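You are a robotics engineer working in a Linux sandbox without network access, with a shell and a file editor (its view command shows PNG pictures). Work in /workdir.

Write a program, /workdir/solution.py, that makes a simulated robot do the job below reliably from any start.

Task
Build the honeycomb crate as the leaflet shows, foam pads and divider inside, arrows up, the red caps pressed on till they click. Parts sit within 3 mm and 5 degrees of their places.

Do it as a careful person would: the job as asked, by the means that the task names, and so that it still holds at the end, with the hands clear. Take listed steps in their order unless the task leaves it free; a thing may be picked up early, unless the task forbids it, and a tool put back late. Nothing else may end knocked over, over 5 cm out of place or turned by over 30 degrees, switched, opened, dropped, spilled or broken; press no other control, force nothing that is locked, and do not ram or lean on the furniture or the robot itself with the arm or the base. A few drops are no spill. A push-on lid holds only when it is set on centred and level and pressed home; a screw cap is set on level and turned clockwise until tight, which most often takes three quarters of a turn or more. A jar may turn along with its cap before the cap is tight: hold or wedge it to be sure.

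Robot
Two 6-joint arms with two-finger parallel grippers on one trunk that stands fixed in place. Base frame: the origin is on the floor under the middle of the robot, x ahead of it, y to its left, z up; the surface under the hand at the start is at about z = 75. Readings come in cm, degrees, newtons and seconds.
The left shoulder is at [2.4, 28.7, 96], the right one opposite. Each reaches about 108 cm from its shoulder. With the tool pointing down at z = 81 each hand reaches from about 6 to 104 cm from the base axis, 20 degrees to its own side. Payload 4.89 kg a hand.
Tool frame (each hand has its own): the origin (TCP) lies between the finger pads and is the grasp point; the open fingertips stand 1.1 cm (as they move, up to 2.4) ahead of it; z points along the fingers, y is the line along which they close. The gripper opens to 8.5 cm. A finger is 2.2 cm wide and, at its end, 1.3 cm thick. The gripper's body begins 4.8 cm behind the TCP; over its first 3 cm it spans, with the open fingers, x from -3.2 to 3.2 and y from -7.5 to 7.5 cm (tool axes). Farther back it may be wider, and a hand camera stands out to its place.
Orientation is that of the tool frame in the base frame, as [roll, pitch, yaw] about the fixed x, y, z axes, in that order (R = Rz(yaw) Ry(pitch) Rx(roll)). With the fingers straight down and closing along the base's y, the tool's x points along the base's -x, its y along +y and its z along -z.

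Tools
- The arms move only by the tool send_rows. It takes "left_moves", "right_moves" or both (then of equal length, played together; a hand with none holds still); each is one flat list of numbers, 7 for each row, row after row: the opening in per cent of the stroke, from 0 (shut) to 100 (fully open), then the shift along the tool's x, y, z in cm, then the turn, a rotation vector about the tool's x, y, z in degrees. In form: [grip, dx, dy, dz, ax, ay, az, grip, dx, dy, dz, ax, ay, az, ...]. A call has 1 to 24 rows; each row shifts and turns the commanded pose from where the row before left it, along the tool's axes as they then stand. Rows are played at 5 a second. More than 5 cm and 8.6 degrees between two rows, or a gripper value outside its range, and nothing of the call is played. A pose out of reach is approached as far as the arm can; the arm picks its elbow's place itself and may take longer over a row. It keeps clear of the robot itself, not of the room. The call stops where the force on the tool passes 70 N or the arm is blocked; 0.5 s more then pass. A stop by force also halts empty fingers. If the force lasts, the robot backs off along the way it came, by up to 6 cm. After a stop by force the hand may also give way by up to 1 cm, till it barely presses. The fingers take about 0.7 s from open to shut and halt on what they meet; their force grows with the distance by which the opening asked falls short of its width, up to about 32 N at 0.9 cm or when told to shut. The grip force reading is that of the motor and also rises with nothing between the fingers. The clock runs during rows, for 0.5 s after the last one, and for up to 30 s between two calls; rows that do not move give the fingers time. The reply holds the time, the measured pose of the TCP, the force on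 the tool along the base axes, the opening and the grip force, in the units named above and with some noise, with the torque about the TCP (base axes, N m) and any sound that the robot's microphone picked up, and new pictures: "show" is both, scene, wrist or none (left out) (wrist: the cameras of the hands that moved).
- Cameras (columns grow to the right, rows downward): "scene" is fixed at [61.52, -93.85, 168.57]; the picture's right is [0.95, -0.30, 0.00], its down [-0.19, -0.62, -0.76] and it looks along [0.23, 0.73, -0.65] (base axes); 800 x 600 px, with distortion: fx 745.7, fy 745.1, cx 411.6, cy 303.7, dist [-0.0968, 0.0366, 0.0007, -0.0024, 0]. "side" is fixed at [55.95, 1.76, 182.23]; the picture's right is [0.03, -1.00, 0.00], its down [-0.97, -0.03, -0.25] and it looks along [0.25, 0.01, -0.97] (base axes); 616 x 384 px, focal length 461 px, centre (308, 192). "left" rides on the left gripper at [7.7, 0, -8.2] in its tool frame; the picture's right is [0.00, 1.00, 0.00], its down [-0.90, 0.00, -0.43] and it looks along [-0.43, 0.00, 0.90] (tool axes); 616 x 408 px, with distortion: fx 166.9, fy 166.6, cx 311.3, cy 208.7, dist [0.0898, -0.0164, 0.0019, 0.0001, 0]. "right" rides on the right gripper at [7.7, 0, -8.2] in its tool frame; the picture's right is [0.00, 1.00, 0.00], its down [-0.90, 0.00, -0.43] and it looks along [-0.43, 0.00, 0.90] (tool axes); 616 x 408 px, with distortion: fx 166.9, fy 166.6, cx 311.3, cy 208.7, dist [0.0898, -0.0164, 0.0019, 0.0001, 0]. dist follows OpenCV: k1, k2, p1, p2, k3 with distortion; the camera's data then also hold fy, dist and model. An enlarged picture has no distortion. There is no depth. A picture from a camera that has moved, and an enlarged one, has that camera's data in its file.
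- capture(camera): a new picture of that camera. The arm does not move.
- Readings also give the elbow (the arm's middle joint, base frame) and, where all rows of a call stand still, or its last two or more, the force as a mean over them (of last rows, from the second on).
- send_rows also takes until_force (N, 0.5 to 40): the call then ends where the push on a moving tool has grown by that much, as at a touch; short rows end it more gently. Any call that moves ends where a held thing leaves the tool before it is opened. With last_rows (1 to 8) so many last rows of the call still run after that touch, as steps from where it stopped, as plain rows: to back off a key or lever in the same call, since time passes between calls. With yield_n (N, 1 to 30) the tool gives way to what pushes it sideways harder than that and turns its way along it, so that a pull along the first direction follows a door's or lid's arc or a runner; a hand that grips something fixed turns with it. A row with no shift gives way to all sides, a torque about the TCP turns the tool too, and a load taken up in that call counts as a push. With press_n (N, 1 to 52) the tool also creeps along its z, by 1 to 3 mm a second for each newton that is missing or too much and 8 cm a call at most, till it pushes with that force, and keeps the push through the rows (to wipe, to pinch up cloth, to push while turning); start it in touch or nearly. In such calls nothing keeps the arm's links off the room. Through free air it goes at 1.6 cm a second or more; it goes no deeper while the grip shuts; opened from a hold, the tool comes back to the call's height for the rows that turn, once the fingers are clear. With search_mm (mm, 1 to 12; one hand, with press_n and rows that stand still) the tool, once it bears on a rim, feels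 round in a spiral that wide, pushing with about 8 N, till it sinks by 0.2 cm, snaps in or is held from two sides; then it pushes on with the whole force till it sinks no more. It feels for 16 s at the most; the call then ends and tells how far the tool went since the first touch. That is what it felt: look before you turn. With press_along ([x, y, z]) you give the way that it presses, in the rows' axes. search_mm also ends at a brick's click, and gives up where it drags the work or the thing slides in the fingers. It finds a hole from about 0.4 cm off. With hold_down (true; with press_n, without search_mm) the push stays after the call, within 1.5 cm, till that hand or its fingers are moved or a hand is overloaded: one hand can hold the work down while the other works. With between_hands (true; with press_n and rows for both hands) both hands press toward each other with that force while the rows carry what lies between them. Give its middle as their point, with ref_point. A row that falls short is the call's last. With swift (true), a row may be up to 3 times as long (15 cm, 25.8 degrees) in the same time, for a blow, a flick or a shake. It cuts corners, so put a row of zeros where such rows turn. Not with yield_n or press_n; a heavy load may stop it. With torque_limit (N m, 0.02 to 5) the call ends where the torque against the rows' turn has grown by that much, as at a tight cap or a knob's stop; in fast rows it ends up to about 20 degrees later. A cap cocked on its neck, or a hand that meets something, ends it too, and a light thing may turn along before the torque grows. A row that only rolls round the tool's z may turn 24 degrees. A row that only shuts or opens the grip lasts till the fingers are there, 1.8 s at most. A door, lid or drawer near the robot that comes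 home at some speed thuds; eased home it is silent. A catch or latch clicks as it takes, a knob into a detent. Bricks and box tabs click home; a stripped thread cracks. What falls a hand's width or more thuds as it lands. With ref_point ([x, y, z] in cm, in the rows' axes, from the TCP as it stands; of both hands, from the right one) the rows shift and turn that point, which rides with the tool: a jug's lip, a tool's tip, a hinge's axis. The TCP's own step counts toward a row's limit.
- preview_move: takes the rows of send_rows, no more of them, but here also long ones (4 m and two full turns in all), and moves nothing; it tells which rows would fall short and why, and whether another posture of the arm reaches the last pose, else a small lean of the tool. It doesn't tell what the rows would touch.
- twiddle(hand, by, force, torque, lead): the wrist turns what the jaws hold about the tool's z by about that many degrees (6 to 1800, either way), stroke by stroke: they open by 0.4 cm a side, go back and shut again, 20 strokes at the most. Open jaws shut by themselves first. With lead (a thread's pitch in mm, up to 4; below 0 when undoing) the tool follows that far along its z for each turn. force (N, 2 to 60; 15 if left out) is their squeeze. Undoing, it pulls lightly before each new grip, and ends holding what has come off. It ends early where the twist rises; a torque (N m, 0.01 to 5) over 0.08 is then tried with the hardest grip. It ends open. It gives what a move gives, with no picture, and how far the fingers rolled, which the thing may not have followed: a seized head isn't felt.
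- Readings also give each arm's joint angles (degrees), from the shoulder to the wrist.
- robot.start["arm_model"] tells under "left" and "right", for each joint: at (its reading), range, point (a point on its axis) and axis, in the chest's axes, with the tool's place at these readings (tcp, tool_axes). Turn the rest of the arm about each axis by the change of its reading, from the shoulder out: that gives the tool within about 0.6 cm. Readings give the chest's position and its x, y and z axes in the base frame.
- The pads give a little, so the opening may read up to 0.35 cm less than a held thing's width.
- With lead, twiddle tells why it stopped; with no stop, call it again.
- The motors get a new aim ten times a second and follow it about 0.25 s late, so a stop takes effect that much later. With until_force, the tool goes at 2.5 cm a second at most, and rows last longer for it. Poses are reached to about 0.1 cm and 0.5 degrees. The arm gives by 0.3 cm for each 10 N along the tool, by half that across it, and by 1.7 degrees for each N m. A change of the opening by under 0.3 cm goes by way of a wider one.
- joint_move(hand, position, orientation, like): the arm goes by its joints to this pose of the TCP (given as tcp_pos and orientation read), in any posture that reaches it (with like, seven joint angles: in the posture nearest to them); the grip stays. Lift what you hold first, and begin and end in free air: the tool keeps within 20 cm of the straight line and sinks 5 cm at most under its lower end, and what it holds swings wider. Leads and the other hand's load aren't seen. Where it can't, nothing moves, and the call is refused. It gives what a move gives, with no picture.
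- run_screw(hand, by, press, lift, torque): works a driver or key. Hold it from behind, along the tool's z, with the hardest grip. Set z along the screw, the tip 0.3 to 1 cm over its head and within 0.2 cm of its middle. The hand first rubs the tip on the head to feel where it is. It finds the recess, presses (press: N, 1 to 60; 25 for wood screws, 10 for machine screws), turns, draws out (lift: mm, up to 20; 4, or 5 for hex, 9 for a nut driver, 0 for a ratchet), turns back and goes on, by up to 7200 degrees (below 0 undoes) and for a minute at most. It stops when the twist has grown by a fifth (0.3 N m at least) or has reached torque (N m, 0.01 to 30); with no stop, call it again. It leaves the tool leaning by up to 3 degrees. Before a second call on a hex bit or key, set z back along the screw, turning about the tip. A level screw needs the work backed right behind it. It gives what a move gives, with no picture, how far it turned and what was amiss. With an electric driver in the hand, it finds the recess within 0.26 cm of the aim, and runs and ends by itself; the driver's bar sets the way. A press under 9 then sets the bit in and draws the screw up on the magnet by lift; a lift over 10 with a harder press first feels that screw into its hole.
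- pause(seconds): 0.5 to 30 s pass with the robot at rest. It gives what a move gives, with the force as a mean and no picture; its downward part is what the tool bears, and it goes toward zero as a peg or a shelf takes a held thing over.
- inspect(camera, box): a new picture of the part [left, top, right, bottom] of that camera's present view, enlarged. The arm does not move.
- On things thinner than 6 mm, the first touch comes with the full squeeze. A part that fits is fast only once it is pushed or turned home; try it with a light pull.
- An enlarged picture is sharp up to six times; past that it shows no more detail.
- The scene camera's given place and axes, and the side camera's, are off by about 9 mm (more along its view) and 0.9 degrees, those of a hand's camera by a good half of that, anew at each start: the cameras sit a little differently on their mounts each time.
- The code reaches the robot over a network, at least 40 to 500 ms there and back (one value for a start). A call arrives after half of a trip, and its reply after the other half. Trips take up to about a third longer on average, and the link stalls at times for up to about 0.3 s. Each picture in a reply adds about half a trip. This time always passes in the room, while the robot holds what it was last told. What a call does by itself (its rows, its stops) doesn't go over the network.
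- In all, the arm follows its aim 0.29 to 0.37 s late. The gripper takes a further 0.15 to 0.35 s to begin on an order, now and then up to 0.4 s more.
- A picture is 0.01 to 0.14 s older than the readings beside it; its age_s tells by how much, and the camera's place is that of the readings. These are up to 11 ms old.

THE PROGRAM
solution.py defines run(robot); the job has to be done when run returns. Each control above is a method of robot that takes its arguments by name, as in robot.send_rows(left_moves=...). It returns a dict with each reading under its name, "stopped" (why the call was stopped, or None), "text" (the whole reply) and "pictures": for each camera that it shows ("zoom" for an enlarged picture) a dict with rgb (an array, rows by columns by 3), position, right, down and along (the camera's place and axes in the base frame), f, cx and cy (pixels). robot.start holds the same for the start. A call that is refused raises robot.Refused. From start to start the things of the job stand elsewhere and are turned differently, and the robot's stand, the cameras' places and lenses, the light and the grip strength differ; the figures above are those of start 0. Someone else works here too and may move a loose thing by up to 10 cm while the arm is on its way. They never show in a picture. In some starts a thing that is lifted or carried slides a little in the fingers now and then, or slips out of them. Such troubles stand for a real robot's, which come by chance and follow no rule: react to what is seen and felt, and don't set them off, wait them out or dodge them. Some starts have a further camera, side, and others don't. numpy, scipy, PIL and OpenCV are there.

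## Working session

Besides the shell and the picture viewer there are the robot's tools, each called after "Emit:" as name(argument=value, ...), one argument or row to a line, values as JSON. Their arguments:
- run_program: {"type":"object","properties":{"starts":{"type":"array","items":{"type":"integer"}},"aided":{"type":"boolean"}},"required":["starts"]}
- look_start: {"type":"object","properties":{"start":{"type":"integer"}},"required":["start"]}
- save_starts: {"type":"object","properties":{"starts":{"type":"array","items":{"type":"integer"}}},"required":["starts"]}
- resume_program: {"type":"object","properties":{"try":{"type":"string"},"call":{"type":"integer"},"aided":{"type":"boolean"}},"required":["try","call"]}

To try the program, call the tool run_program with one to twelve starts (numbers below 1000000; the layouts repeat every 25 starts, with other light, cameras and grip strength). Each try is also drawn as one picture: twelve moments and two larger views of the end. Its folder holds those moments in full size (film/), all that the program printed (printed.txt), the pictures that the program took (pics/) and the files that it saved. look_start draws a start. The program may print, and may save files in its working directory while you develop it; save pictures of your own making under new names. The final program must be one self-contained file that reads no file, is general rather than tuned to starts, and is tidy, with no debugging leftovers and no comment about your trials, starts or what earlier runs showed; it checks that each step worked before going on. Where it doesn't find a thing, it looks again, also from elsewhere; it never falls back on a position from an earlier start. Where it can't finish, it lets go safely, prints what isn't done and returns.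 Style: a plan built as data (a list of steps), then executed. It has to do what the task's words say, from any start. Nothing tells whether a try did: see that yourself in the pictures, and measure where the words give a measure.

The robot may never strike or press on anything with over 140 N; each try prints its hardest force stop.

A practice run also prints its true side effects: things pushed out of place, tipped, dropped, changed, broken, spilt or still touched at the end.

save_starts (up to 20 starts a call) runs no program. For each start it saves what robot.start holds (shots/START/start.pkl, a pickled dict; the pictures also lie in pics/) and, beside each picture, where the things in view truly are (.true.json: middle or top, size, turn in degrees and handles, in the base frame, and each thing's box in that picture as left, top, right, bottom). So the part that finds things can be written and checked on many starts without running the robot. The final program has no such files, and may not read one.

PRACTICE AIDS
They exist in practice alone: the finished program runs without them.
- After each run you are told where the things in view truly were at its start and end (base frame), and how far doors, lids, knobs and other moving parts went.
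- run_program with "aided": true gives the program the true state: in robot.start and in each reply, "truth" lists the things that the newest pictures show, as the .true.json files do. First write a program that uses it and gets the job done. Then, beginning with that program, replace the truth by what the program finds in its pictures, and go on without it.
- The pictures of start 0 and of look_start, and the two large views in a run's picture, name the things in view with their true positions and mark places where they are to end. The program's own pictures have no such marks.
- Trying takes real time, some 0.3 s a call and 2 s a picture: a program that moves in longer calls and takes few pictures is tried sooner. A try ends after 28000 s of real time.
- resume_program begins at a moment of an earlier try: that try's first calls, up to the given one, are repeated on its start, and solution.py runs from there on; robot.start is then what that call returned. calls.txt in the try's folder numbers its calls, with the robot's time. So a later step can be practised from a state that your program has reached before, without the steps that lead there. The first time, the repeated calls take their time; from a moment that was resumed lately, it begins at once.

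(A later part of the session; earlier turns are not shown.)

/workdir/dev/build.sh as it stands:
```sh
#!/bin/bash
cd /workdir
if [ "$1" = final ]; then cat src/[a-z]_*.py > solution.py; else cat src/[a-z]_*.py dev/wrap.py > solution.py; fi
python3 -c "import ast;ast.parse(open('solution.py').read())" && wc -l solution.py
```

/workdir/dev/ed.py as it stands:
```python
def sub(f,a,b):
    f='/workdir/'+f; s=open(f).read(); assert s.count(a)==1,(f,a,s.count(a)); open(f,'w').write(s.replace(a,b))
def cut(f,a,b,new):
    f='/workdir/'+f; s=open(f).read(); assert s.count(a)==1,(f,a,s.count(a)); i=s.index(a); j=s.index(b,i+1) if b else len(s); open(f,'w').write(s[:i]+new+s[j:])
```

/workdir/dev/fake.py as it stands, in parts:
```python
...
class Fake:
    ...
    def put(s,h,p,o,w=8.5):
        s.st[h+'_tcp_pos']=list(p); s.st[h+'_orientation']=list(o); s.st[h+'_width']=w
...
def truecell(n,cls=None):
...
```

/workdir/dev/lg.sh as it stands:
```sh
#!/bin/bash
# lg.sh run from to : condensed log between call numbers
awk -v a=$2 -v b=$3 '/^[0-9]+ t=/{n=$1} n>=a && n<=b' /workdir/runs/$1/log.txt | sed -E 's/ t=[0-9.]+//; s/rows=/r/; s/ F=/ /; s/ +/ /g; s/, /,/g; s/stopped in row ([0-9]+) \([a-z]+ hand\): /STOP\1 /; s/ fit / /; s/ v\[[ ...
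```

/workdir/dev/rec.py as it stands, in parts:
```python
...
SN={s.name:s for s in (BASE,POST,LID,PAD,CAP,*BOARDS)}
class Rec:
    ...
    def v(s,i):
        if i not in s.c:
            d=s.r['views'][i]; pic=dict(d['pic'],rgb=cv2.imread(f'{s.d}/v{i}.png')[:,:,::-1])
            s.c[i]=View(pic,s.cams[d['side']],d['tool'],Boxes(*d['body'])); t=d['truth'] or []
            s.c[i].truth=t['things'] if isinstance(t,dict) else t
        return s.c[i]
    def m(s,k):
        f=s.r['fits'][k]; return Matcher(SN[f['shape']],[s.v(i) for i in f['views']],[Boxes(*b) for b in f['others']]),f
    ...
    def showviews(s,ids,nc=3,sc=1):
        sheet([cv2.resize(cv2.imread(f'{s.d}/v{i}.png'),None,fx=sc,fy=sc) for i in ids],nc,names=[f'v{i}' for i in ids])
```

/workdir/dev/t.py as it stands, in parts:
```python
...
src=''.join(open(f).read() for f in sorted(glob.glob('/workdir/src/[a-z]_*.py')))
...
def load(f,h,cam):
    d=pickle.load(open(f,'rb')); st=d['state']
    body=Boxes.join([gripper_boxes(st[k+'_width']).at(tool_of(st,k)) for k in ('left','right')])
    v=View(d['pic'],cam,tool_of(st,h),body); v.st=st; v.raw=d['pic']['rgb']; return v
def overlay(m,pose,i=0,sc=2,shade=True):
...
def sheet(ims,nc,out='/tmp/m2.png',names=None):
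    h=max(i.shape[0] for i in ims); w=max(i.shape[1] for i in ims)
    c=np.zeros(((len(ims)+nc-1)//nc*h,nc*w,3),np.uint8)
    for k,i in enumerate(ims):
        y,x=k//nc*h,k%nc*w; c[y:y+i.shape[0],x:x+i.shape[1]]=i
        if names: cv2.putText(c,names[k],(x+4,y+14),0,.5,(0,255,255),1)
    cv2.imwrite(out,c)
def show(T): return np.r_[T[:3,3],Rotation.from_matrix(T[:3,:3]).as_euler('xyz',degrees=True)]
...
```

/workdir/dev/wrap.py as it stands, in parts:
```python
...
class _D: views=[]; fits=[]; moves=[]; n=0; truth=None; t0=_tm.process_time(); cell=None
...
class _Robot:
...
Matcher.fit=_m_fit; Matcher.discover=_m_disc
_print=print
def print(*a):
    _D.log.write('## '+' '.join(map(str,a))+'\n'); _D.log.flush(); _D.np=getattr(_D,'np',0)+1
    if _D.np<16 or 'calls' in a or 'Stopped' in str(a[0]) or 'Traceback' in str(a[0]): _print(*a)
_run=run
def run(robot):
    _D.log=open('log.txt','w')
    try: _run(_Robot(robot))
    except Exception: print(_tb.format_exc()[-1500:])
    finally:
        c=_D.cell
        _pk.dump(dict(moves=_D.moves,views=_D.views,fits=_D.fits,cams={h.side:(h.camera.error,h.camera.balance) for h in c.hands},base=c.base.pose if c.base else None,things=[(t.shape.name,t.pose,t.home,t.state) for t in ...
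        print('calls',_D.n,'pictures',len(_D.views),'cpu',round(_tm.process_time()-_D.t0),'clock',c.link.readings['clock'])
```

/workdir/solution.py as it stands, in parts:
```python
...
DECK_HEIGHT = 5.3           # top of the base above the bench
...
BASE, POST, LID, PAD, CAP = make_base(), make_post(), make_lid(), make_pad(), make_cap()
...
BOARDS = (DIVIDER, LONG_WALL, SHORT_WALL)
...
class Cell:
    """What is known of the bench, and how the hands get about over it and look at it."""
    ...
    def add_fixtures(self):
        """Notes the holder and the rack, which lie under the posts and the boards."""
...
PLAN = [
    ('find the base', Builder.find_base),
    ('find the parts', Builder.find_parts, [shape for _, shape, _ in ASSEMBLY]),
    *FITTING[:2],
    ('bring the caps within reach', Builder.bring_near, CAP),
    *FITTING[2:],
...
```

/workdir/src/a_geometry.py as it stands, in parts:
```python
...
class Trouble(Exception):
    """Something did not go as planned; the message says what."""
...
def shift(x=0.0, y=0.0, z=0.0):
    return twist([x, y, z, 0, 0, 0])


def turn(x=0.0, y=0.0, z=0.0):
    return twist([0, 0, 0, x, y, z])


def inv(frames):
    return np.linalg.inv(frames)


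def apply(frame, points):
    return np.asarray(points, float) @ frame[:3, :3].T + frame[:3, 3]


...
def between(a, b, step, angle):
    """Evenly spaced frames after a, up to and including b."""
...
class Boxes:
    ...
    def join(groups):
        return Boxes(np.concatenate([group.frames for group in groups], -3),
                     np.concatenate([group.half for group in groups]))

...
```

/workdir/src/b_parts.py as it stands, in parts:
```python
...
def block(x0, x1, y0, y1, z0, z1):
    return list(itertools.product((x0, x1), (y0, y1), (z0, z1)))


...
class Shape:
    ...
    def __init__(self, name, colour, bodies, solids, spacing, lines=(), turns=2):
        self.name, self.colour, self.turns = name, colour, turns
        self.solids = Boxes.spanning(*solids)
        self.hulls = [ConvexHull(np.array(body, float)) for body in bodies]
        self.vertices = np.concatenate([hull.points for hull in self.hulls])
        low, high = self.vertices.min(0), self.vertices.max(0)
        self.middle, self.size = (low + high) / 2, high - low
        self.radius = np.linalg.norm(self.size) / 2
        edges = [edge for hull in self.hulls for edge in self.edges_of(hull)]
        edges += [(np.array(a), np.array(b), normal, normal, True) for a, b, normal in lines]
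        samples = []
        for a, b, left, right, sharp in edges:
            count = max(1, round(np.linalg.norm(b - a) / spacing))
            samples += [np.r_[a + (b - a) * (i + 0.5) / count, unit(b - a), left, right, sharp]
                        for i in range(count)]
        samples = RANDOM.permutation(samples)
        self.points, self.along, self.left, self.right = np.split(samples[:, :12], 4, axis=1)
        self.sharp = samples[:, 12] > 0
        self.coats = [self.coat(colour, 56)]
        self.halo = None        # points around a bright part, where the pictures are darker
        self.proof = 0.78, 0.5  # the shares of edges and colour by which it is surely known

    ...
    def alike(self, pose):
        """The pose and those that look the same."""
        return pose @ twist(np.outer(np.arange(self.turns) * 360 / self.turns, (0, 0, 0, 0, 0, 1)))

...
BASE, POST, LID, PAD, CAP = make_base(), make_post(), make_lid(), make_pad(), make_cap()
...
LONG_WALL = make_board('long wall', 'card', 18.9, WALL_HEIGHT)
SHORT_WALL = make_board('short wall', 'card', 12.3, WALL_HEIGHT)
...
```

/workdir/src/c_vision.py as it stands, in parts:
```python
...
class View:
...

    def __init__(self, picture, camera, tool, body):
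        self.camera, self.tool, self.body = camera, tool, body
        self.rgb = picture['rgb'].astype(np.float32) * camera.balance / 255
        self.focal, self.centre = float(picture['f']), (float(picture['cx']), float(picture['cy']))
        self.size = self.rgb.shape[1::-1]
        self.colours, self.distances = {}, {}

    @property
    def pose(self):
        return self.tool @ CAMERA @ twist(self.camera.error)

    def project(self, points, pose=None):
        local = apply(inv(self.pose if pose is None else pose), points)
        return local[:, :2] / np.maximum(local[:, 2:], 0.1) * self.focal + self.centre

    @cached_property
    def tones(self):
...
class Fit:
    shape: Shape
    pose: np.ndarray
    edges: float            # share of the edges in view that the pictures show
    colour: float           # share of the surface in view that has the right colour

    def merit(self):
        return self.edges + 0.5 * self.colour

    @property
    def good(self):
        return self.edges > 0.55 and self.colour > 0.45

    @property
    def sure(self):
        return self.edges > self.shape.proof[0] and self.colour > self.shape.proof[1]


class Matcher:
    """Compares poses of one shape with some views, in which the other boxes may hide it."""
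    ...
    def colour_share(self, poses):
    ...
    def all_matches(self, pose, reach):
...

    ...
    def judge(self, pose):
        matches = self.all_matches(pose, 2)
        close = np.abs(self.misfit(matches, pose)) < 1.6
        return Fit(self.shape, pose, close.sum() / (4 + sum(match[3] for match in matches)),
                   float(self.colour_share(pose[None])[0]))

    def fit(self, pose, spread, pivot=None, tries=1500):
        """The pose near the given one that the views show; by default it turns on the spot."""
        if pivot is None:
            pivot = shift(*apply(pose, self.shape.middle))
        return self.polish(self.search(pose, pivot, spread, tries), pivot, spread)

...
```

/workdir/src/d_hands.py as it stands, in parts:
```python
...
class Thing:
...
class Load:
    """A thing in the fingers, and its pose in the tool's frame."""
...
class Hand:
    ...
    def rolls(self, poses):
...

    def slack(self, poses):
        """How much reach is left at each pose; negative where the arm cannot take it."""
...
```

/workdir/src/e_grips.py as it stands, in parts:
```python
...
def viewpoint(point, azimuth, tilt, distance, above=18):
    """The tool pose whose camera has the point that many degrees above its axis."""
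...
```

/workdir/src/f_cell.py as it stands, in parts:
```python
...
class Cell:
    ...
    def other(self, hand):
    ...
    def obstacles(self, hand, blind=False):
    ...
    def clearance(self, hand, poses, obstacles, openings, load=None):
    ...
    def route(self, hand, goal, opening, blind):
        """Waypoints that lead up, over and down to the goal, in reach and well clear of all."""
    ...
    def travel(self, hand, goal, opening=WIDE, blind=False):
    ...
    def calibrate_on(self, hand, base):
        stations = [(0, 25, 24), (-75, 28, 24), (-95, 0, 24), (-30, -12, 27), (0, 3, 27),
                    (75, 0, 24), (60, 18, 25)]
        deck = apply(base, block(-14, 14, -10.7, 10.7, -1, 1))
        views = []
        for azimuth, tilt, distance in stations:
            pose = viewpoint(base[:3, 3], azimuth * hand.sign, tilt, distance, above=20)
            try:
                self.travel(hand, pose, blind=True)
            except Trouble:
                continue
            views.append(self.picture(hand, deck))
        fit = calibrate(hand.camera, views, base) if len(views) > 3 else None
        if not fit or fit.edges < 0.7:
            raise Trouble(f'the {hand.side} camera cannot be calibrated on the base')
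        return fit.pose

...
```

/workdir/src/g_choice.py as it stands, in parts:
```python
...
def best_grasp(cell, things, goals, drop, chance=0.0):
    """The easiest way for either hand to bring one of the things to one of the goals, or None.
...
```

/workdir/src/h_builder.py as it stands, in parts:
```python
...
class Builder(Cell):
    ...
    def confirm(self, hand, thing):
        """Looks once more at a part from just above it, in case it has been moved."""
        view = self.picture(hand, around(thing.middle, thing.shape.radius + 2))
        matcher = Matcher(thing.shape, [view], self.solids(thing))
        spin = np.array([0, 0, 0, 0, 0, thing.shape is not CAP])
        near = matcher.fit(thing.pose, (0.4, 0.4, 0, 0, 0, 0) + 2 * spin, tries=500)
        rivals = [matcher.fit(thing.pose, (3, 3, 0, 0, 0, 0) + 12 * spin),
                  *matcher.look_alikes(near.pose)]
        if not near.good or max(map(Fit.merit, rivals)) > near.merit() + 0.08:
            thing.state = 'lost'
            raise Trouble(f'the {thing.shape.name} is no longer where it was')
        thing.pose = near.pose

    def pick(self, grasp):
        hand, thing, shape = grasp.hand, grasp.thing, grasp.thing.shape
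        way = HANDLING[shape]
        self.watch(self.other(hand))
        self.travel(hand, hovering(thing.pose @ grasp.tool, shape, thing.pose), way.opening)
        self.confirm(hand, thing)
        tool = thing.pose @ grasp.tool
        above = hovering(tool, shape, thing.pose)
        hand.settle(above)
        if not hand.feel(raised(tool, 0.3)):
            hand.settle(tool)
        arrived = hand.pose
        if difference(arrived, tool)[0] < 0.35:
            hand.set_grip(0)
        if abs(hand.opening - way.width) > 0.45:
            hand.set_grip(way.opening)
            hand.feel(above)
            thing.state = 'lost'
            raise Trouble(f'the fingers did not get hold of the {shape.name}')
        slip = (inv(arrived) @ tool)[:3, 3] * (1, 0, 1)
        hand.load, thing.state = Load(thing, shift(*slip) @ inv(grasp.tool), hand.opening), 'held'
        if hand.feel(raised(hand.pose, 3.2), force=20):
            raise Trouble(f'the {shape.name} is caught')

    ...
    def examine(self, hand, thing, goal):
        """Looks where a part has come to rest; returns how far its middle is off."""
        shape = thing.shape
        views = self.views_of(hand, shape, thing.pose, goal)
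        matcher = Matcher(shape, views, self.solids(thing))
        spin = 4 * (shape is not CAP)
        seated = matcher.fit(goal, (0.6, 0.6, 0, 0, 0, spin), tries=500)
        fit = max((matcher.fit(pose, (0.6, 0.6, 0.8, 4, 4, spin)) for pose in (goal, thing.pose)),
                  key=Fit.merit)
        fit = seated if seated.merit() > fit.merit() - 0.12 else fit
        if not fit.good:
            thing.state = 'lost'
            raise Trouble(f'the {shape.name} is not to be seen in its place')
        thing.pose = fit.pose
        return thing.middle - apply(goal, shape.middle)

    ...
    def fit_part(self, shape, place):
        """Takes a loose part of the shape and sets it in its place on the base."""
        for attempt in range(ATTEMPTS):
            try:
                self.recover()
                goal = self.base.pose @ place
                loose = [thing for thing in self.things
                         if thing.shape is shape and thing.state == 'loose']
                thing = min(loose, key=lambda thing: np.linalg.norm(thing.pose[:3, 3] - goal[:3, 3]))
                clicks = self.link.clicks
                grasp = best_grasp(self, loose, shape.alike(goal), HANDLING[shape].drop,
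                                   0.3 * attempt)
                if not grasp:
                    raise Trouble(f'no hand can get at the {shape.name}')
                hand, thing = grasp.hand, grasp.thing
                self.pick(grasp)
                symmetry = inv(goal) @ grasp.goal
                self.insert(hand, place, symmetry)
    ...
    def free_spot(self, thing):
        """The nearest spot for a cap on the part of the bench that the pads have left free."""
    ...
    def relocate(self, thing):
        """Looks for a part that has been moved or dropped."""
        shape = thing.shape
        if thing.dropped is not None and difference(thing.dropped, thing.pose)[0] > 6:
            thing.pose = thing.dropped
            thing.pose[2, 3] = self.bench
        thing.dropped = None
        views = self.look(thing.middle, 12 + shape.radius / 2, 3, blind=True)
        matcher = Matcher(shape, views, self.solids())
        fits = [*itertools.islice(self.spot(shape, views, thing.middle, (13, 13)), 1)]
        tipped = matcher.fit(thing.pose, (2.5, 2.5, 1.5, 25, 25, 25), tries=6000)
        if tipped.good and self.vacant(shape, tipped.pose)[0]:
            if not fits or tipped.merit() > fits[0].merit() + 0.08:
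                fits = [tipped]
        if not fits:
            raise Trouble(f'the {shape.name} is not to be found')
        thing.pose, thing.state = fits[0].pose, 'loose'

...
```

```bash
cd /workdir && cat > /tmp/a.py <<'E'
exec(open('/workdir/dev/rec.py').read())
# reconstruct the two failing routes
def setup(run,n,call):
    r=Rec(run); c=truecell(n,Builder); return r,c
r,c=setup('016_start3',3,299)
SNs={}
c.things=[Thing(SN[s],p,h,st) for s,p,h,st in r.r['things']]
for t in c.things: print(t.shape.name,show(t.pose).round(1),t.state)
walls=[t for t in c.things if t.shape is LONG_WALL]
for w in walls: w.pose=w.home; w.state='loose'
for t in c.things:
    if t.shape is SHORT_WALL: t.pose=t.home; t.state='loose'
w=max(walls,key=lambda t:t.home[0,3])
c.fake.put('left',[55.6,23.7,112.9],[-179.7,35.1,135.5]); c.fake.put('right',[79.64,-24.73,88.55],[179.7,-4.9,90.7],1.01); c.link.readings=dict(c.fake.st)
h=c.hands[1]; h.load=Load(w,inv(h.pose)@shift(z=3.1)@w.pose,1.0); w.state='held'
for pl in (shift(0,-7.2),shift(0,7.2)):
  for g in LONG_WALL.alike(c.base.pose@pl):
    goal=shift(z=12.45)@g@inv(h.load.hold)
    print(show(goal).round(1),h.slack(goal[None]),h.rolls(goal[None]),c.clearance(h,goal[None],c.obstacles(h),[1.],h.load))
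    try: print([show(p).round(0) for p in c.route(h,goal,8.5,False)])
    except Trouble as e: print(e)
E
python3 /tmp/a.py; dev/lg.sh 016_start3 318 340 | grep -v fit | head -20
```

```text
lid [72.3 37.3 75.   0.   0.  90.5] loose
pad [78.8  3.9 80.3  0.   0.  89.9] built
pad [71.5  4.1 80.3  0.   0.  90. ] built
cap [86.3 30.3 75.   0.   0.   0. ] loose
cap [90.  47.6 75.   0.   0.   0. ] loose
cap [86.2 36.4 75.   0.   0.   0. ] loose
cap [86.2 42.1 75.   0.   0.   0. ] loose
post [82.4 -6.4 80.3  0.   0.  90.7] built
post [68.  -6.4 80.3  0.   0.   0. ] built
post [  82.3   14.6   80.3    0.     0.  -179.7] built
post [ 68.   14.6  80.3   0.    0.  -89.3] built
long wall [67.9  4.  80.3  0.   0.  90.6] built
long wall [82.3  4.2 80.3  0.   0.  90.8] built
divider [75.2  4.1 80.3  0.   0.  90.1] built
short wall [ 69.8 -24.7  76.7  10.7   0.6  90.3] loose
short wall [ 66.4 -24.3  77.   -0.2  -0.3  88.6] held
[ 82.5   3.8 102.4 179.7  -4.9  90.8] [-1.546] [110.265] [-99.]
there is no free way for the hand
[ 82.3   4.2 102.4 179.7  -4.9 -89.2] [-3.987] [-66.977] [-99.]
there is no free way for the hand
[ 68.1   3.8 102.4 179.7  -4.9  90.8] [9.814] [114.263] [0.49]
[array([ 80., -25.,  99., 180.,  -5.,  91.]), array([ 68.,   4., 107., 180.,  -5.,  91.]), array([ 68.,   4., 102., 180.,  -5.,  91.])]
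[ 67.9   4.2 102.4 179.7  -4.9 -89.2] [6.995] [-62.641] [0.49]
[array([ 80., -25., 117., 180.,  -5.,  91.]), array([  68.,    1.,  126., -180.,   18.,  155.]), array([ 68.,   4., 107., 180.,  -5., -89.]), array([ 68.,   4., 102., 180.,  -5., -89.])]
318 R r1 6 [79.55,-25.12,88.82] [179.8,-4.9,89.5] w=1.02 [ 0.2 -0.5 -0.6] 
319 R r1 6 [79.65,-25.1,88.72] [179.8,-4.9,89.5] w=1.02 [ 0.3 -0.1 -0.5] 
320 R r1 6 [79.67,-25.12,88.93] [179.8,-4.9,89.5] w=1.02 [-0.3 -0.4 -1.7] 
321 R r9 4 [79.72,-25.0,86.64] [179.8,-4.9,89.5] w=1.02 [-0.5 -0.3 1.8] STOP7 the force on the tool changed by as much as was asked; th
322 R r1 [79.71,-25.0,86.64] [179.8,-4.9,89.5] w=2.0 [ 0.4 -0.1 -0.1] 
323 R r10 10 [79.64,-25.14,91.46] [179.8,-4.9,89.5] w=2.0 [-0.2 0.3 0.8] 
324 R r6 [79.73,-26.59,91.64] [179.7,-15.1,89.5] w=2.0 [-0.1 -0.2 0.5] 
326 R r2 6 [79.47,-27.14,91.61] [179.7,-15.1,90.0] w=2.0 [-1.2 -0.2 -0.5] 
327 R r10 6 [79.55,-27.03,86.69] [179.8,-15.1,90.0] w=2.0 [ 0.5 -0.9 0.3] 
328 R r1 6 [79.43,-27.05,86.49] [179.8,-15.1,90.0] w=2.0 [ 0.9 0.3 -0.3] 
329 R r1 [79.43,-27.05,86.49] [179.8,-15.1,90.0] w=1.01 [ 0.6 -0.4 -0.5] 
330 R r7 20 [79.37,-27.07,89.58] [179.8,-15.1,90.0] w=1.01 [-0.4 0.1 -1. ] 
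331 R r19 [82.46,2.59,102.49] [179.9,-15.0,90.5] w=1.01 [-1. -0.3 -0.2] 
334 R r3 6 [82.21,1.69,101.77] [179.9,-13.2,90.5] w=1.01 [ 0.2 -0.3 0.1] 
335 R r2 6 [82.33,1.71,101.04] [179.9,-13.2,90.5] w=1.01 [ 0. -0.4 0.2] 
336 R r2 6 [82.29,2.12,100.94] [179.9,-13.1,90.5] w=1.01 [ 0. 0. -0.2] 
337 R r2 6 [82.15,2.31,100.23] [179.8,-13.1,90.5] w=1.01 [ 0.8 -0.1 -1.1] 
338 R r3 12 [82.31,1.62,99.22] [-179.6,-15.3,90.4] w=1.01 [ 0.4 -0.3 -1. ] 
339 R r6 12 [82.35,1.57,96.53] [-179.7,-15.3,90.4] w=1.01 [-0.4 0.5 0.3] 
340 R r7 12 [82.35,1.78,93.26] [-179.7,-15.1,90.4] w=1.01 [ 0.2 -1.4 0. ] 
```

```bash
cd /workdir && cat > /tmp/a.py <<'E'
import sys
exec(open('/workdir/dev/rec.py').read())
mode=sys.argv[1]
if mode!='old':
    s=src.replace("count = max(1, round(np.linalg.norm(b - a) / spacing))","count = max(1, round(np.linalg.norm(b - a)**%s / spacing *%s))"%{'sqrt':(0.5,1.5),'q':(0.35,1.8)}[mode])
    g={}; exec(s,g); P=g['POST']
    for a in ('points','along','left','right','sharp'): setattr(POST,a,getattr(P,a))
print(len(POST.points))
for run in ('015_start0','015_start8','016_start1','016_start3'):
    r=Rec(run); seen=set(); out=[]
    for k,f in enumerate(r.r['fits']):
        if f['shape']!='post' or f['result'][0,3]<86 or abs(f['result'][2,3]-75.8)>.2 or f['edges']<.7: continue
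        y=min((-30.5,-25.5,-20.5,-15.5),key=lambda y:abs(y-f['result'][1,3])); yaw={-30.5:180,-25.5:90,-20.5:0,-15.5:-90}[y]
        key=(tuple(f['views']),y)
        if key in seen: continue
        seen.add(key); m,f=r.m(k)
        T=shift(90,y,75.8)@turn(z=yaw)
        fits=[m.fit(T@turn(z=a),(.3,.3,0,0,0,4),T,tries=300) for a in (0,90,180,270)]
        ms=[x.merit() for x in fits]
        out.append(f"{len(f['views'])}v e{fits[0].edges:.2f} m{ms[0]-max(ms[1:]):+.2f}")
    print(run,' | '.join(out))
E
(python3 /tmp/a.py old > /tmp/o1 &  python3 /tmp/a.py sqrt > /tmp/o2; wait); python3 /tmp/a.py q; cat /tmp/o1 /tmp/o2
```

```text
456
015_start0 4v e0.92 m+0.00 | 4v e0.92 m+0.02 | 4v e0.90 m+0.16 | 4v e0.93 m+0.22 | 1v e0.86 m-0.05 | 1v e0.94 m+0.31 | 1v e0.95 m+0.22 | 1v e0.92 m+0.16 | 3v e0.92 m+0.08 | 1v e0.90 m+0.14 | 1v e0.91 m+0.25
015_start8 4v e0.89 m+0.03 | 4v e0.85 m+0.05 | 4v e0.88 m+0.18 | 4v e0.90 m+0.20
016_start1 4v e0.87 m+0.15 | 4v e0.89 m+0.05 | 4v e0.86 m+0.00 | 4v e0.89 m+0.16 | 1v e0.87 m+0.12
016_start3 4v e0.86 m+0.01 | 4v e0.83 m-0.02 | 4v e0.82 m+0.22 | 4v e0.84 m+0.24 | 1v e0.78 m+0.01 | 1v e0.88 m+0.23 | 1v e0.81 m+0.10 | 3v e0.83 m+0.09 | 1v e0.81 m+0.07 | 1v e0.84 m+0.17
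548
015_start0 4v e0.88 m-0.02 | 4v e0.91 m+0.06 | 4v e0.89 m+0.21 | 4v e0.91 m+0.25 | 1v e0.86 m-0.03 | 1v e0.96 m+0.34 | 1v e0.93 m+0.25 | 1v e0.92 m+0.16 | 3v e0.89 m+0.10 | 1v e0.89 m+0.09 | 1v e0.93 m+0.30
015_start8 4v e0.86 m+0.03 | 4v e0.80 m+0.06 | 4v e0.85 m+0.21 | 4v e0.86 m+0.21
016_start1 4v e0.87 m+0.19 | 4v e0.86 m+0.05 | 4v e0.86 m+0.02 | 4v e0.85 m+0.15 | 1v e0.85 m+0.11
016_start3 4v e0.85 m+0.04 | 4v e0.81 m+0.01 | 4v e0.80 m+0.22 | 4v e0.80 m+0.27 | 1v e0.78 m+0.00 | 1v e0.87 m+0.23 | 1v e0.88 m+0.10 | 3v e0.81 m+0.13 | 1v e0.84 m+0.14 | 1v e0.91 m+0.22
428
015_start0 4v e0.90 m-0.01 | 4v e0.91 m+0.03 | 4v e0.89 m+0.18 | 4v e0.92 m+0.22 | 1v e0.89 m-0.02 | 1v e0.94 m+0.32 | 1v e0.95 m+0.25 | 1v e0.92 m+0.17 | 3v e0.91 m+0.09 | 1v e0.88 m+0.13 | 1v e0.92 m+0.26
015_start8 4v e0.88 m+0.02 | 4v e0.84 m+0.05 | 4v e0.87 m+0.17 | 4v e0.88 m+0.20
016_start1 4v e0.87 m+0.18 | 4v e0.88 m+0.04 | 4v e0.86 m+0.01 | 4v e0.88 m+0.17 | 1v e0.87 m+0.12
016_start3 4v e0.86 m+0.02 | 4v e0.81 m-0.02 | 4v e0.81 m+0.20 | 4v e0.81 m+0.23 | 1v e0.77 m+0.01 | 1v e0.89 m+0.27 | 1v e0.82 m+0.12 | 3v e0.83 m+0.11 | 1v e0.82 m+0.09 | 1v e0.86 m+0.22
```

```bash
cd /workdir && cat > /tmp/a.py <<'E'
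exec(open('/workdir/dev/rec.py').read())
r=Rec('015_start0')
m,f=r.m(31); ims=[]
for yaw in (90,0):
    T=shift(90,-25.5,75.8)@turn(z=yaw); g=m.fit(T,(.3,.3,0,0,0,4),T,tries=300); print(g.edges,g.colour)
    for i in range(4):
        c=m.views[i].project(np.array([[90,-24,83.]]))[0]*2
        im=np.pad(overlay(m,g.pose,i,2,False),((200,200),(200,200),(0,0))); x,y=c.astype(int)+200
        ims.append(im[y-170:y+170,x-170:x+170])
sheet(ims,4)
print([show(v.tool).round(0) for v in m.views])
E
python3 /tmp/a.py
```

```text
0.8785310734463276 0.808695652173913
0.887624466571835 0.8376068376068376
[array([ 71., -28.,  97., 180.,   0.,  60.]), array([  73.,  -28.,   97., -180.,   24., -100.]), array([  73.,  -24.,   98., -180.,   12., -160.]), array([ 71., -20.,  97., 180.,  24., 120.])]
```

View /tmp/m2.png

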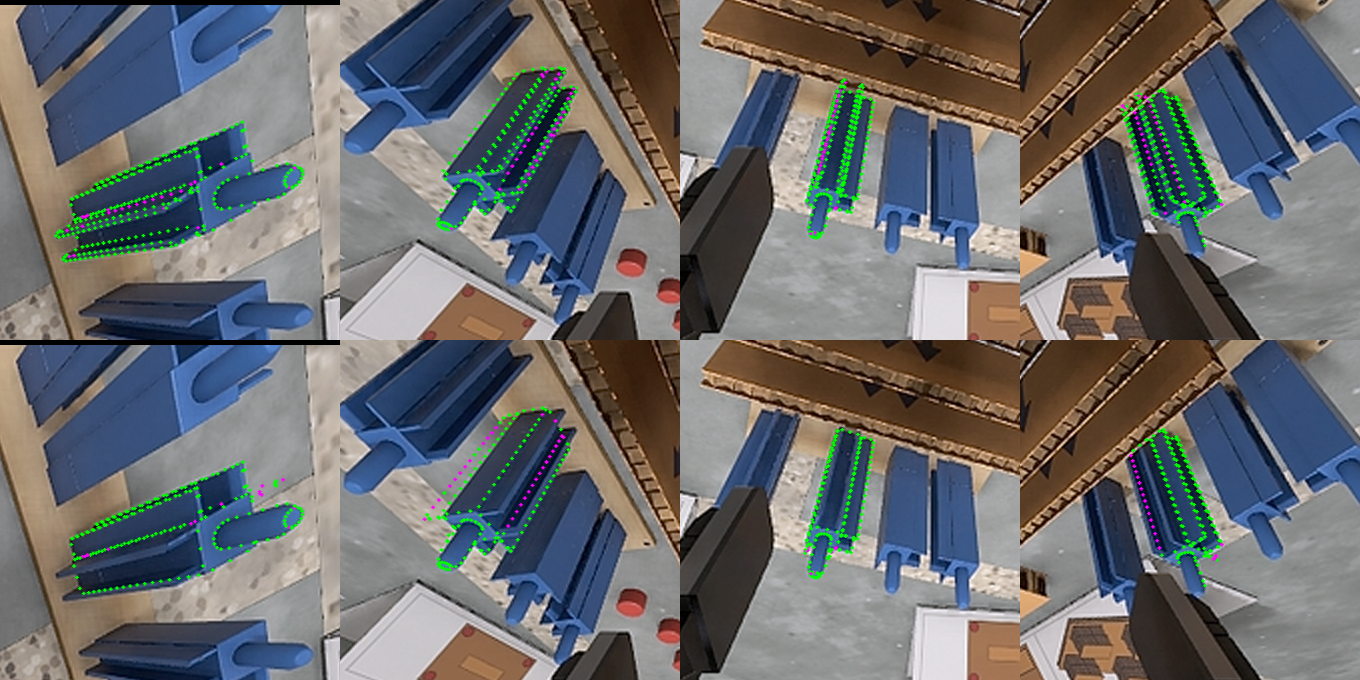

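```bash
cd /workdir && cat > /tmp/a.py <<'E'
import sys
exec(open('/workdir/dev/rec.py').read())
res=[]
for run in sys.argv[1:]:
    r=Rec(run); seen=set(); out=[]
    for k,f in enumerate(r.r['fits']):
        if f['shape']!='post' or f['result'][0,3]<86 or abs(f['result'][2,3]-75.8)>.2 or f['edges']<.7: continue
        y=min((-30.5,-25.5,-20.5,-15.5),key=lambda y:abs(y-f['result'][1,3])); yaw={-30.5:180,-25.5:90,-20.5:0,-15.5:-90}[y]
        key=(tuple(f['views']),y)
        if key in seen: continue
        seen.add(key); m,f=r.m(k)
        T=shift(90,y,75.8)@turn(z=yaw)
        fits=[m.fit(T@turn(z=a),(.3,.3,0,0,0,4),T,tries=300) for a in (0,90,180,270)]
        N=np.array([sum(x[3] for x in m.all_matches(g.pose,2)) for g in fits]); e=np.array([g.edges for g in fits]); c=np.array([g.colour for g in fits])
        ms=[(e-b)*N/N.mean()+.5*c for b in (.4,.5,.6,.7)]
        print(run,len(f['views']),y,np.round([x[0]-x[1:].max() for x in ms],2),N,e.round(2))
E
(python3 /tmp/a.py 015_start0 015_start8 > /tmp/o1 &  python3 /tmp/a.py 016_start1 016_start3 > /tmp/o2; wait); cat /tmp/o1 /tmp/o2
```

```text
015_start0 4 -25.5 [0.18 0.13 0.09 0.05] [1058 1029  683  699] [0.88 0.76 0.74 0.89]
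015_start0 4 -30.5 [0.19 0.2  0.19 0.15] [834 512 564 907] [0.91 0.87 0.59 0.78]
015_start0 4 -15.5 [0.14 0.18 0.21 0.2 ] [627 508 751 886] [0.89 0.73 0.57 0.68]
015_start0 4 -20.5 [0.1  0.15 0.19 0.19] [557 905 982 621] [0.91 0.66 0.58 0.72]
015_start0 1 -30.5 [0.18 0.13 0.08 0.04] [247 227 141 159] [0.86 0.78 0.75 0.86]
015_start0 1 -15.5 [0.34 0.33 0.32 0.31] [175 257 219 154] [0.96 0.64 0.3  0.7 ]
015_start0 1 -15.5 [0.22 0.22 0.21 0.21] [164 240 258 160] [0.93 0.61 0.34 0.76]
015_start0 1 -25.5 [0.1  0.11 0.12 0.13] [138 227 247 159] [0.92 0.61 0.57 0.87]
015_start0 3 -25.5 [0.17 0.15 0.14 0.13] [830 645 580 738] [0.89 0.77 0.68 0.82]
015_start0 1 -25.5 [0.21 0.2  0.18 0.15] [225 162 141 204] [0.89 0.79 0.67 0.81]
015_start0 1 -20.5 [0.19 0.24 0.28 0.27] [159 247 232 139] [0.93 0.62 0.47 0.73]
015_start8 4 -25.5 [0.24 0.19 0.15 0.1 ] [1084 1004  634  694] [0.86 0.71 0.64 0.86]
015_start8 4 -30.5 [0.15 0.16 0.14 0.1 ] [933 603 634 987] [0.8  0.78 0.67 0.73]
015_start8 4 -15.5 [0.1  0.14 0.18 0.19] [ 753  640  932 1090] [0.85 0.69 0.53 0.65]
015_start8 4 -20.5 [0.11 0.16 0.17 0.17] [ 635 1023 1042  666] [0.86 0.61 0.54 0.7 ]
016_start1 4 -15.5 [0.13 0.17 0.2  0.19] [647 485 695 911] [0.87 0.72 0.57 0.68]
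016_start1 4 -25.5 [0.2  0.16 0.13 0.1 ] [1051 1015  712  751] [0.86 0.73 0.65 0.81]
016_start1 4 -30.5 [0.22 0.19 0.14 0.09] [693 408 487 717] [0.86 0.84 0.62 0.73]
016_start1 4 -20.5 [0.11 0.11 0.12 0.12] [579 911 944 615] [0.85 0.61 0.55 0.73]
016_start1 1 -25.5 [0.25 0.22 0.18 0.15] [212 155 135 192] [0.86 0.81 0.63 0.71]
016_start3 4 -30.5 [0.23 0.18 0.14 0.1 ] [877 546 637 984] [0.85 0.83 0.56 0.68]
016_start3 4 -25.5 [0.18 0.13 0.09 0.05] [1061  992  683  696] [0.81 0.7  0.61 0.8 ]
016_start3 4 -15.5 [0.12 0.16 0.18 0.16] [594 463 681 854] [0.8  0.66 0.51 0.62]
016_start3 4 -20.5 [0.13 0.18 0.22 0.23] [538 894 964 582] [0.81 0.56 0.47 0.58]
016_start3 1 -30.5 [0.17 0.12 0.07 0.03] [247 226 140 159] [0.78 0.68 0.67 0.76]
016_start3 1 -15.5 [0.2 0.2 0.2 0.2] [162 239 219 158] [0.88 0.55 0.37 0.7 ]
016_start3 1 -25.5 [-0.    0.02  0.04  0.06] [137 210 246 176] [0.88 0.53 0.51 0.82]
016_start3 3 -25.5 [0.2  0.18 0.16 0.14] [799 738 593 660] [0.81 0.66 0.53 0.69]
016_start3 1 -20.5 [0.14 0.15 0.15 0.16] [178 118 158 189] [0.84 0.62 0.51 0.67]
016_start3 1 -25.5 [0.22 0.21 0.2  0.2 ] [159 237 232 143] [0.91 0.59 0.51 0.76]
```

```bash
cd /workdir && cat > /tmp/e.py <<'E'
exec(open('/workdir/dev/ed.py').read())
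cut('src/c_vision.py',"    edges: float ","    @property\n    def good",'''    count: int              # points on edges that are in view
    edges: float            # share of these that the pictures show
    colour: float           # share of the surface in view that has the right colour

    def merit(self):
        """How much in the pictures speaks for this pose."""
        return self.count * (self.edges - 0.5 + 0.5 * (self.colour - 0.7))

    def beats(self, other, margin):
        return self.merit() - other.merit() > margin * (self.count + other.count) / 2

''')
cut('src/c_vision.py',"        return Fit(self.shape, pose, close.sum()","\n    def fit(",'''        count = 4 + sum(match[3] for match in matches)
        return Fit(self.shape, pose, count, close.sum() / count,
                   float(self.colour_share(pose[None])[0]))
''')
cut('src/f_cell.py',"        stations = [(0, 25, 24)","            try:\n                self.travel(hand, pose, blind",'''        stations = [(0, 25, 24, 20, 0), (-75, 28, 24, 20, 9), (-95, 0, 24, 20, -9),
                    (-30, -12, 27, 20, 0), (0, 3, 22, 30, 12), (75, 0, 24, 20, 0),
                    (60, 18, 25, 20, -8), (-45, 35, 50, -5, 0)]
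        deck = apply(base, block(-14, 14, -10.7, 10.7, -1, 1))
        views = []
        for azimuth, tilt, distance, above, aside in stations:
            pose = viewpoint(base[:3, 3], azimuth * hand.sign, tilt, distance, above)
            pose = pose @ shift(y=aside * hand.sign)
''')
sub('src/f_cell.py',"if len(views) > 3 else None","if len(views) > 4 else None")
cut('src/h_builder.py',"        if not near.good or max(map","\n    def pick(",'''        rival = max(rivals, key=Fit.merit)
        if not near.good or rival.beats(near, 0.08):
            thing.state = 'lost'
            raise Trouble(f'the {thing.shape.name} is no longer where it was')
        thing.pose = near.pose
''')
sub('src/h_builder.py',"fit = seated if seated.merit() > fit.merit() - 0.12 else fit","fit = fit if fit.beats(seated, 0.12) else seated")
sub('src/h_builder.py',"tipped.merit() > fits[0].merit() + 0.08","tipped.beats(fits[0], 0.08)")
sub('src/h_builder.py',"""                thing = min(loose, key=lambda thing: np.linalg.norm(thing.pose[:3, 3] - goal[:3, 3]))
""","")
E
python3 /tmp/e.py; cat > /tmp/a.py <<'E'
exec(open('/workdir/dev/rec.py').read())
r=Rec('016_start1'); c=truecell(1,Builder)
old=c.things
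c.things=[Thing(SN[s],p,h,st) for s,p,h,st in r.r['things']]
for t in c.things:
    if t.shape is POST: t.pose=t.home; t.state='loose'
cap=[t for t in c.things if t.shape is CAP and t.pose[1,3]<0][0]
c.fake.put('left',[91.46,-6.88,81.04],[-179.9,20.0,134.9],2.76); c.fake.put('right',[55.4,-15.5,112.6],[-179.7,35.3,-135.]); c.link.readings=dict(c.fake.st)
spot=c.free_spot(cap); print(show(spot))
g=best_grasp(c,[cap],CAP.alike(spot),0); print(g.hand.side,g.cost,show(cap.pose@g.tool),show(g.goal@g.tool))
h=c.hands[0]; h.load=Load(cap,inv(h.pose)@shift(z=3.2)@cap.pose,2.76); cap.state='held'
O=c.obstacles(h)
for name,p in (('start',h.pose),('goal',shift(z=2.5)@g.goal@g.tool)):
    P=np.array([shift(z=z)@p for z in range(0,16,2)]); print(name,h.slack(P).round(1),c.clearance(h,P,O,[2.76],h.load).round(1),h.rolls(P[:1]))
P=between(h.pose,p,3,5); print(h.slack(P).round(1),c.clearance(h,P,O,[2.76],h.load).round(1))
E
python3 /tmp/a.py
```

```text
[88.521 47.293 75.     0.     0.     0.   ]
left 4.70108916003928 [ 91.568  -6.788  77.797 180.     20.1   134.9  ] [  88.521   46.629   77.826 -180.      20.     -90.   ]
start [ 1.1  0.9  0.7  0.5  0.2 -0.1 -0.5 -1. ] [  2.8   3.4   3.8   4.2   4.3   5.  -99.  -99. ] [23.923]
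goal [9.4 9.2 8.9 8.6 8.2 7.8 7.3 6.8] [0.5 0.5 0.5 0.5 0.5 0.5 0.5 0.5] [-82.76]
[ 2.2  3.3  4.3  5.3  6.2  7.   7.8  8.5  9.1  9.7 10.2 10.6 11.  11.3 11.6 11.7 11.9 11.9 11.9 11.9 11.8 11.6 11.3 11.1 10.7 10.3  9.9  9.4] [2.8 2.2 2.4 2.8 2.9 2.9 2.9 2.9 2.8 2.8 2.8 2.8 2.7 2.5 2.3 2.2 2.  1.7 1.5 1.7 1.2 1.1 1.3 0.8 0.8 0.8 1.8 0.5]
```

```bash
cd /workdir && cat > /tmp/e.py <<'E'
exec(open('/workdir/dev/ed.py').read())
sub('dev/wrap.py',"_print=print\n",'''_SN={s.name:s for s in (BASE,POST,LID,PAD,CAP,*BOARDS)}
def _state():
    c=_D.cell
    return dict(call=_D.n,step=_D.step,cams={h.side:(h.camera.error.copy(),h.camera.balance) for h in c.hands},base=c.base.pose.copy() if c.base else None,bench=c.bench,
      things=[(t.shape.name,t.pose.copy(),t.home.copy(),t.state) for t in c.things],extra=[{k:v for k,v in vars(t).items() if k not in('shape','pose','home','state')} for t in c.things],fixtures=[(b.frames,b.half) for b in c.fixtures],
      hands={h.side:(h.grip,h.aim.copy(),h.load and (c.things.index(h.load.thing),h.load.hold.copy(),h.load.width)) for h in c.hands},
      readings={k:v for k,v in c.link.readings.items() if k not in ('pictures','truth')})
def _restore(c,s):
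    for h in c.hands: h.camera.error,h.camera.balance=s['cams'][h.side]
    c.base=Thing(BASE,s['base'],s['base'],'built'); c.bench=s['base'][2,3]-DECK_HEIGHT
    c.things=[Thing(_SN[n],p,hm,st) for n,p,hm,st in s['things']]
    for t,e in zip(c.things,s.get('extra',[])): vars(t).update(e)
    hs=[t.pose for t in c.things]
    for t in c.things: t.pose=t.home
    c.fixtures=[]; c.add_fixtures()
    for t,p in zip(c.things,hs): t.pose=p
    for h in c.hands:
        if 'hands' in s:
            h.grip,h.aim,ld=s['hands'][h.side]; h.load=ld and Load(c.things[ld[0]],ld[1],ld[2])
_D.states=[]; _D.step=0
def _stepped(k,title,action):
    def go(*a):
        _D.step=k; _D.states.append(_state()); _D.log.write(f'== {k} {title}\\n'); return action(*a)
    return go
PLAN[:]=[(s[0],_stepped(k,s[0],s[1]),*s[2:]) for k,s in enumerate(PLAN)]
_print=print
''')
sub('dev/wrap.py',"_D.log.flush(); _D.np=","_D.log.flush(); _D.cell and _D.states.append(_state()); _D.np=")
sub('dev/wrap.py',"dict(moves=_D.moves,","dict(states=_D.states,moves=_D.moves,")
sub('dev/wrap.py',"    try: _run(_Robot(robot))","    try: globals().get('_script',_run)(_Robot(robot))")
sub('dev/wrap.py',"    if _D.np<16 or","    if _D.np<globals().get('_NP',10) or")
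E
python3 /tmp/e.py
cat > dev/res.py <<'E'
# res.py RUN CALL|end START [script]: dev build that resumes with the recorded state
import sys,pickle,base64,subprocess,zlib,numpy as np
run,call,n=sys.argv[1:4]
subprocess.run(['/workdir/dev/build.sh'])
r=pickle.load(open(f'/workdir/runs/{run}/rec.pkl','rb'))
s=dict(cams=r['cams'],base=r['base'],things=r['things'],step=0) if call=='end' else [s for s in r['states'] if s['call']==int(call)][-1]
st=pickle.load(open(f'/workdir/shots/{n}/start.pkl','rb'))
keep={'arm_model':st['arm_model'],'pictures':{k:dict(v,rgb=v['rgb'].shape) for k,v in st['pictures'].items() if k in('left','right')}}
blob=base64.b64encode(zlib.compress(pickle.dumps((s,keep))))
open('/workdir/solution.py','a').write(f'''
import base64 as _b64, zlib as _zl
_S,_K=_pk.loads(_zl.decompress(_b64.b64decode({blob!r})))
for _p in _K['pictures'].values(): _p['rgb']=np.full(_p['rgb'],128,np.uint8)
_ci0=Cell.__init__
def _ci2(self,robot):
    robot.start=dict(robot.start,**_K); _ci0(self,robot); _restore(self,_S)
Cell.__init__=_ci2
del PLAN[:_S['step']]
'''+(open(sys.argv[4]).read() if len(sys.argv)>4 else ''))
E
cat > /tmp/a.py <<'E'
exec(open('/workdir/dev/rec.py').read())
r=Rec('015_start0'); print(len(r.r['views'])); print([(i,v['call']) for i,v in enumerate(r.r['views']) if i>85])
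print([t for t in r.v(92).truth if 'long' in t['name']])
r.showviews([87,88,89,90,91,92],3)
E
python3 /tmp/a.py; sed -n 374,384p runs/015_start0/calls.txt
```

```text
111
[(86, 354), (87, 366), (88, 367), (89, 370), (90, 378), (91, 381), (92, 383), (93, 385), (94, 388), (95, 390), (96, 392), (97, 394), (98, 396), (99, 399), (100, 401), (101, 403), (102, 405), (103, 407), (104, 409), (105, 411), (106, 413), (107, 416), (108, 418), (109, 420), (110, 422)]
[{'name': 'long wall', 'centre': [82.6, 4.2, 85.3], 'size': [18.9, 1.0, 10.0], 'yaw': -90.0, 'tilt': 0, 'foot_top_z': [80.3, 90.2]}, {'name': 'long wall', 'centre': [84.2, -21.5, 77.0], 'size': [18.9, 1.0, 10.0], 'yaw': -90.0, 'tilt': 98, 'foot_top_z': [75.8, 78.2]}]
374 902.0 s send_rows
375 904.4 s send_rows
376 907.9 s send_rows
377 912.5 s send_rows
378 912.8 s inspect
379 918.9 s send_rows
380 920.0 s send_rows
381 920.3 s inspect
382 924.7 s send_rows
383 925.0 s inspect
384 935.7 s send_rows
```

View /tmp/m2.png

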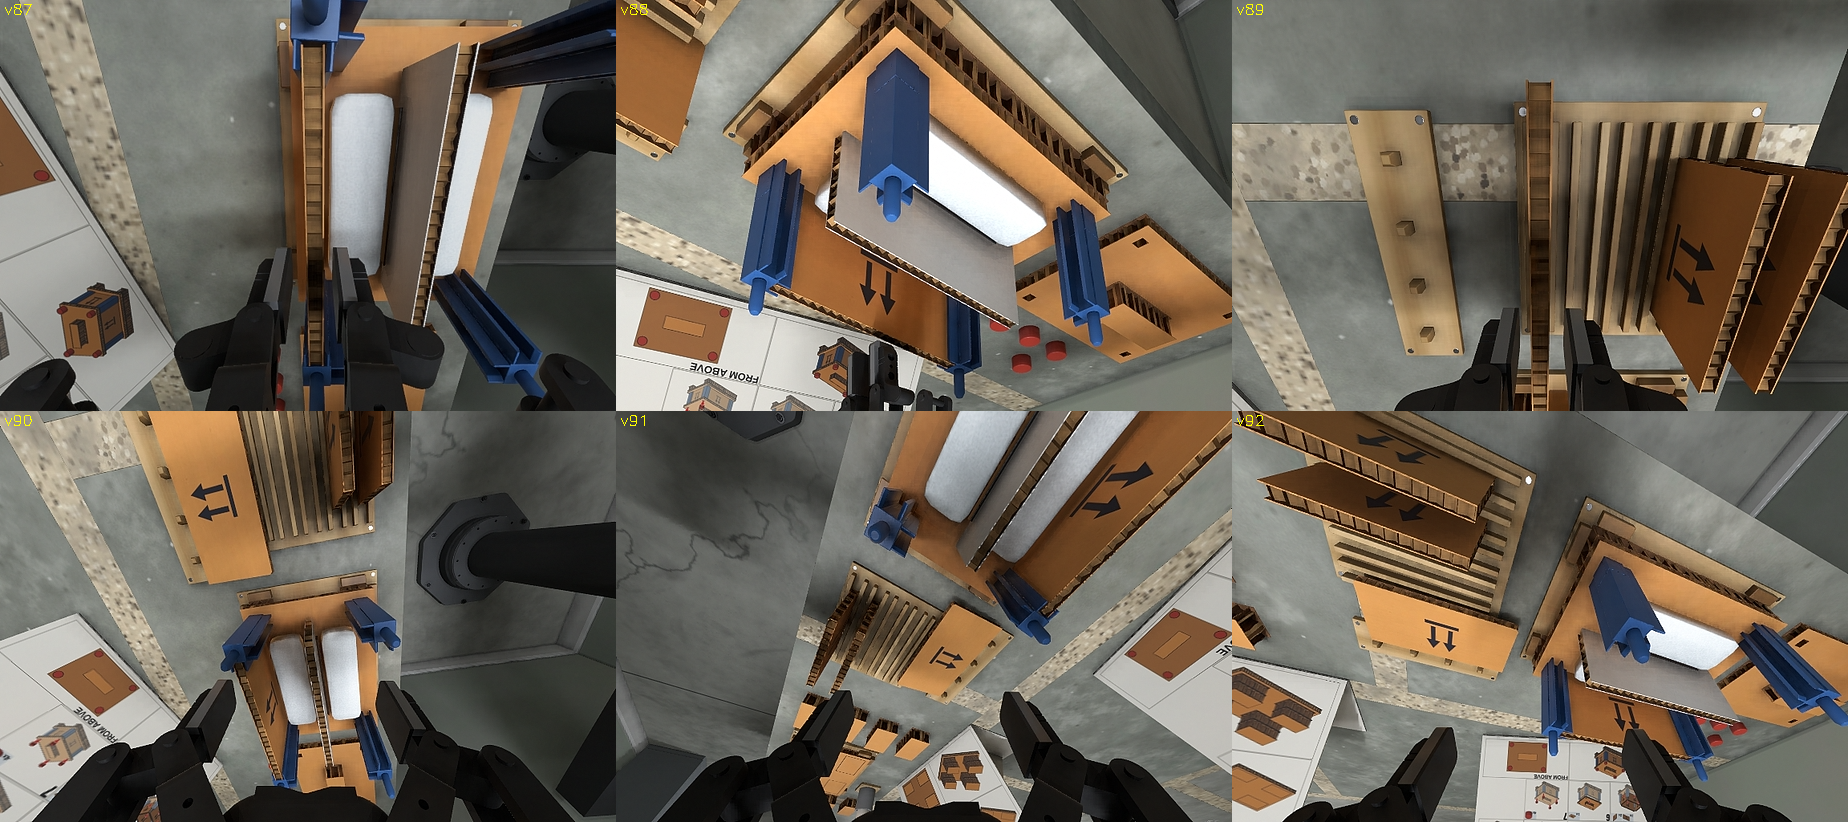

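```bash
cd /workdir && cat > /tmp/a.py <<'E'
exec(open('/workdir/dev/rec.py').read())
r=Rec('015_start0')
m=Matcher(LONG_WALL,[r.v(i) for i in (90,91,92)])
T=shift(84.2,-21.5,77)@turn(y=98)@turn(z=90)@shift(*-LONG_WALL.middle)
f=m.fit(T,(1,1,1,5,5,8)); print(repr(f.pose.round(4)),f.edges,f.colour)
def rect(v,pose,side,L,s=30):
    x,z=np.meshgrid(np.arange(-L/2,L/2,1/s),np.arange(9.95,0,-1/s))
    p=v.project(apply(pose,np.c_[x.ravel(),0*x.ravel()+side*.5,z.ravel()])).reshape(*x.shape,2).astype(np.float32)
    im=(cv2.remap(v.rgb,p,None,cv2.INTER_CUBIC).clip(0,1)**.7*255).astype(np.uint8)[:,:,::-1].copy()
    for a in range(-6,7): cv2.line(im,(int((a+L/2)*s),0),(int((a+L/2)*s),im.shape[0]),(255,255,0) if a else (0,0,255),1)
    for a in range(10): cv2.line(im,(0,int((9.95-a)*s)),(im.shape[1],int((9.95-a)*s)),(255,255,0),1)
    return im
side=np.sign(f.pose[2,1])
S=shift(69.7,-24.5,75.8)@turn(z=90)
ims=[rect(r.v(90),f.pose,side,12,45),rect(r.v(89),S,-1,12,45)]
sheet(ims,2)
E
python3 /tmp/a.py
```

```text
array([[ -0.002,   0.142,   0.99 ,  79.24 ],
       [  1.   ,  -0.002,   0.002, -21.53 ],
       [  0.002,   0.99 ,  -0.142,  77.756],
       [  0.   ,   0.   ,   0.   ,   1.   ]]) 0.8605150214592274 0.9466666666666667
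```

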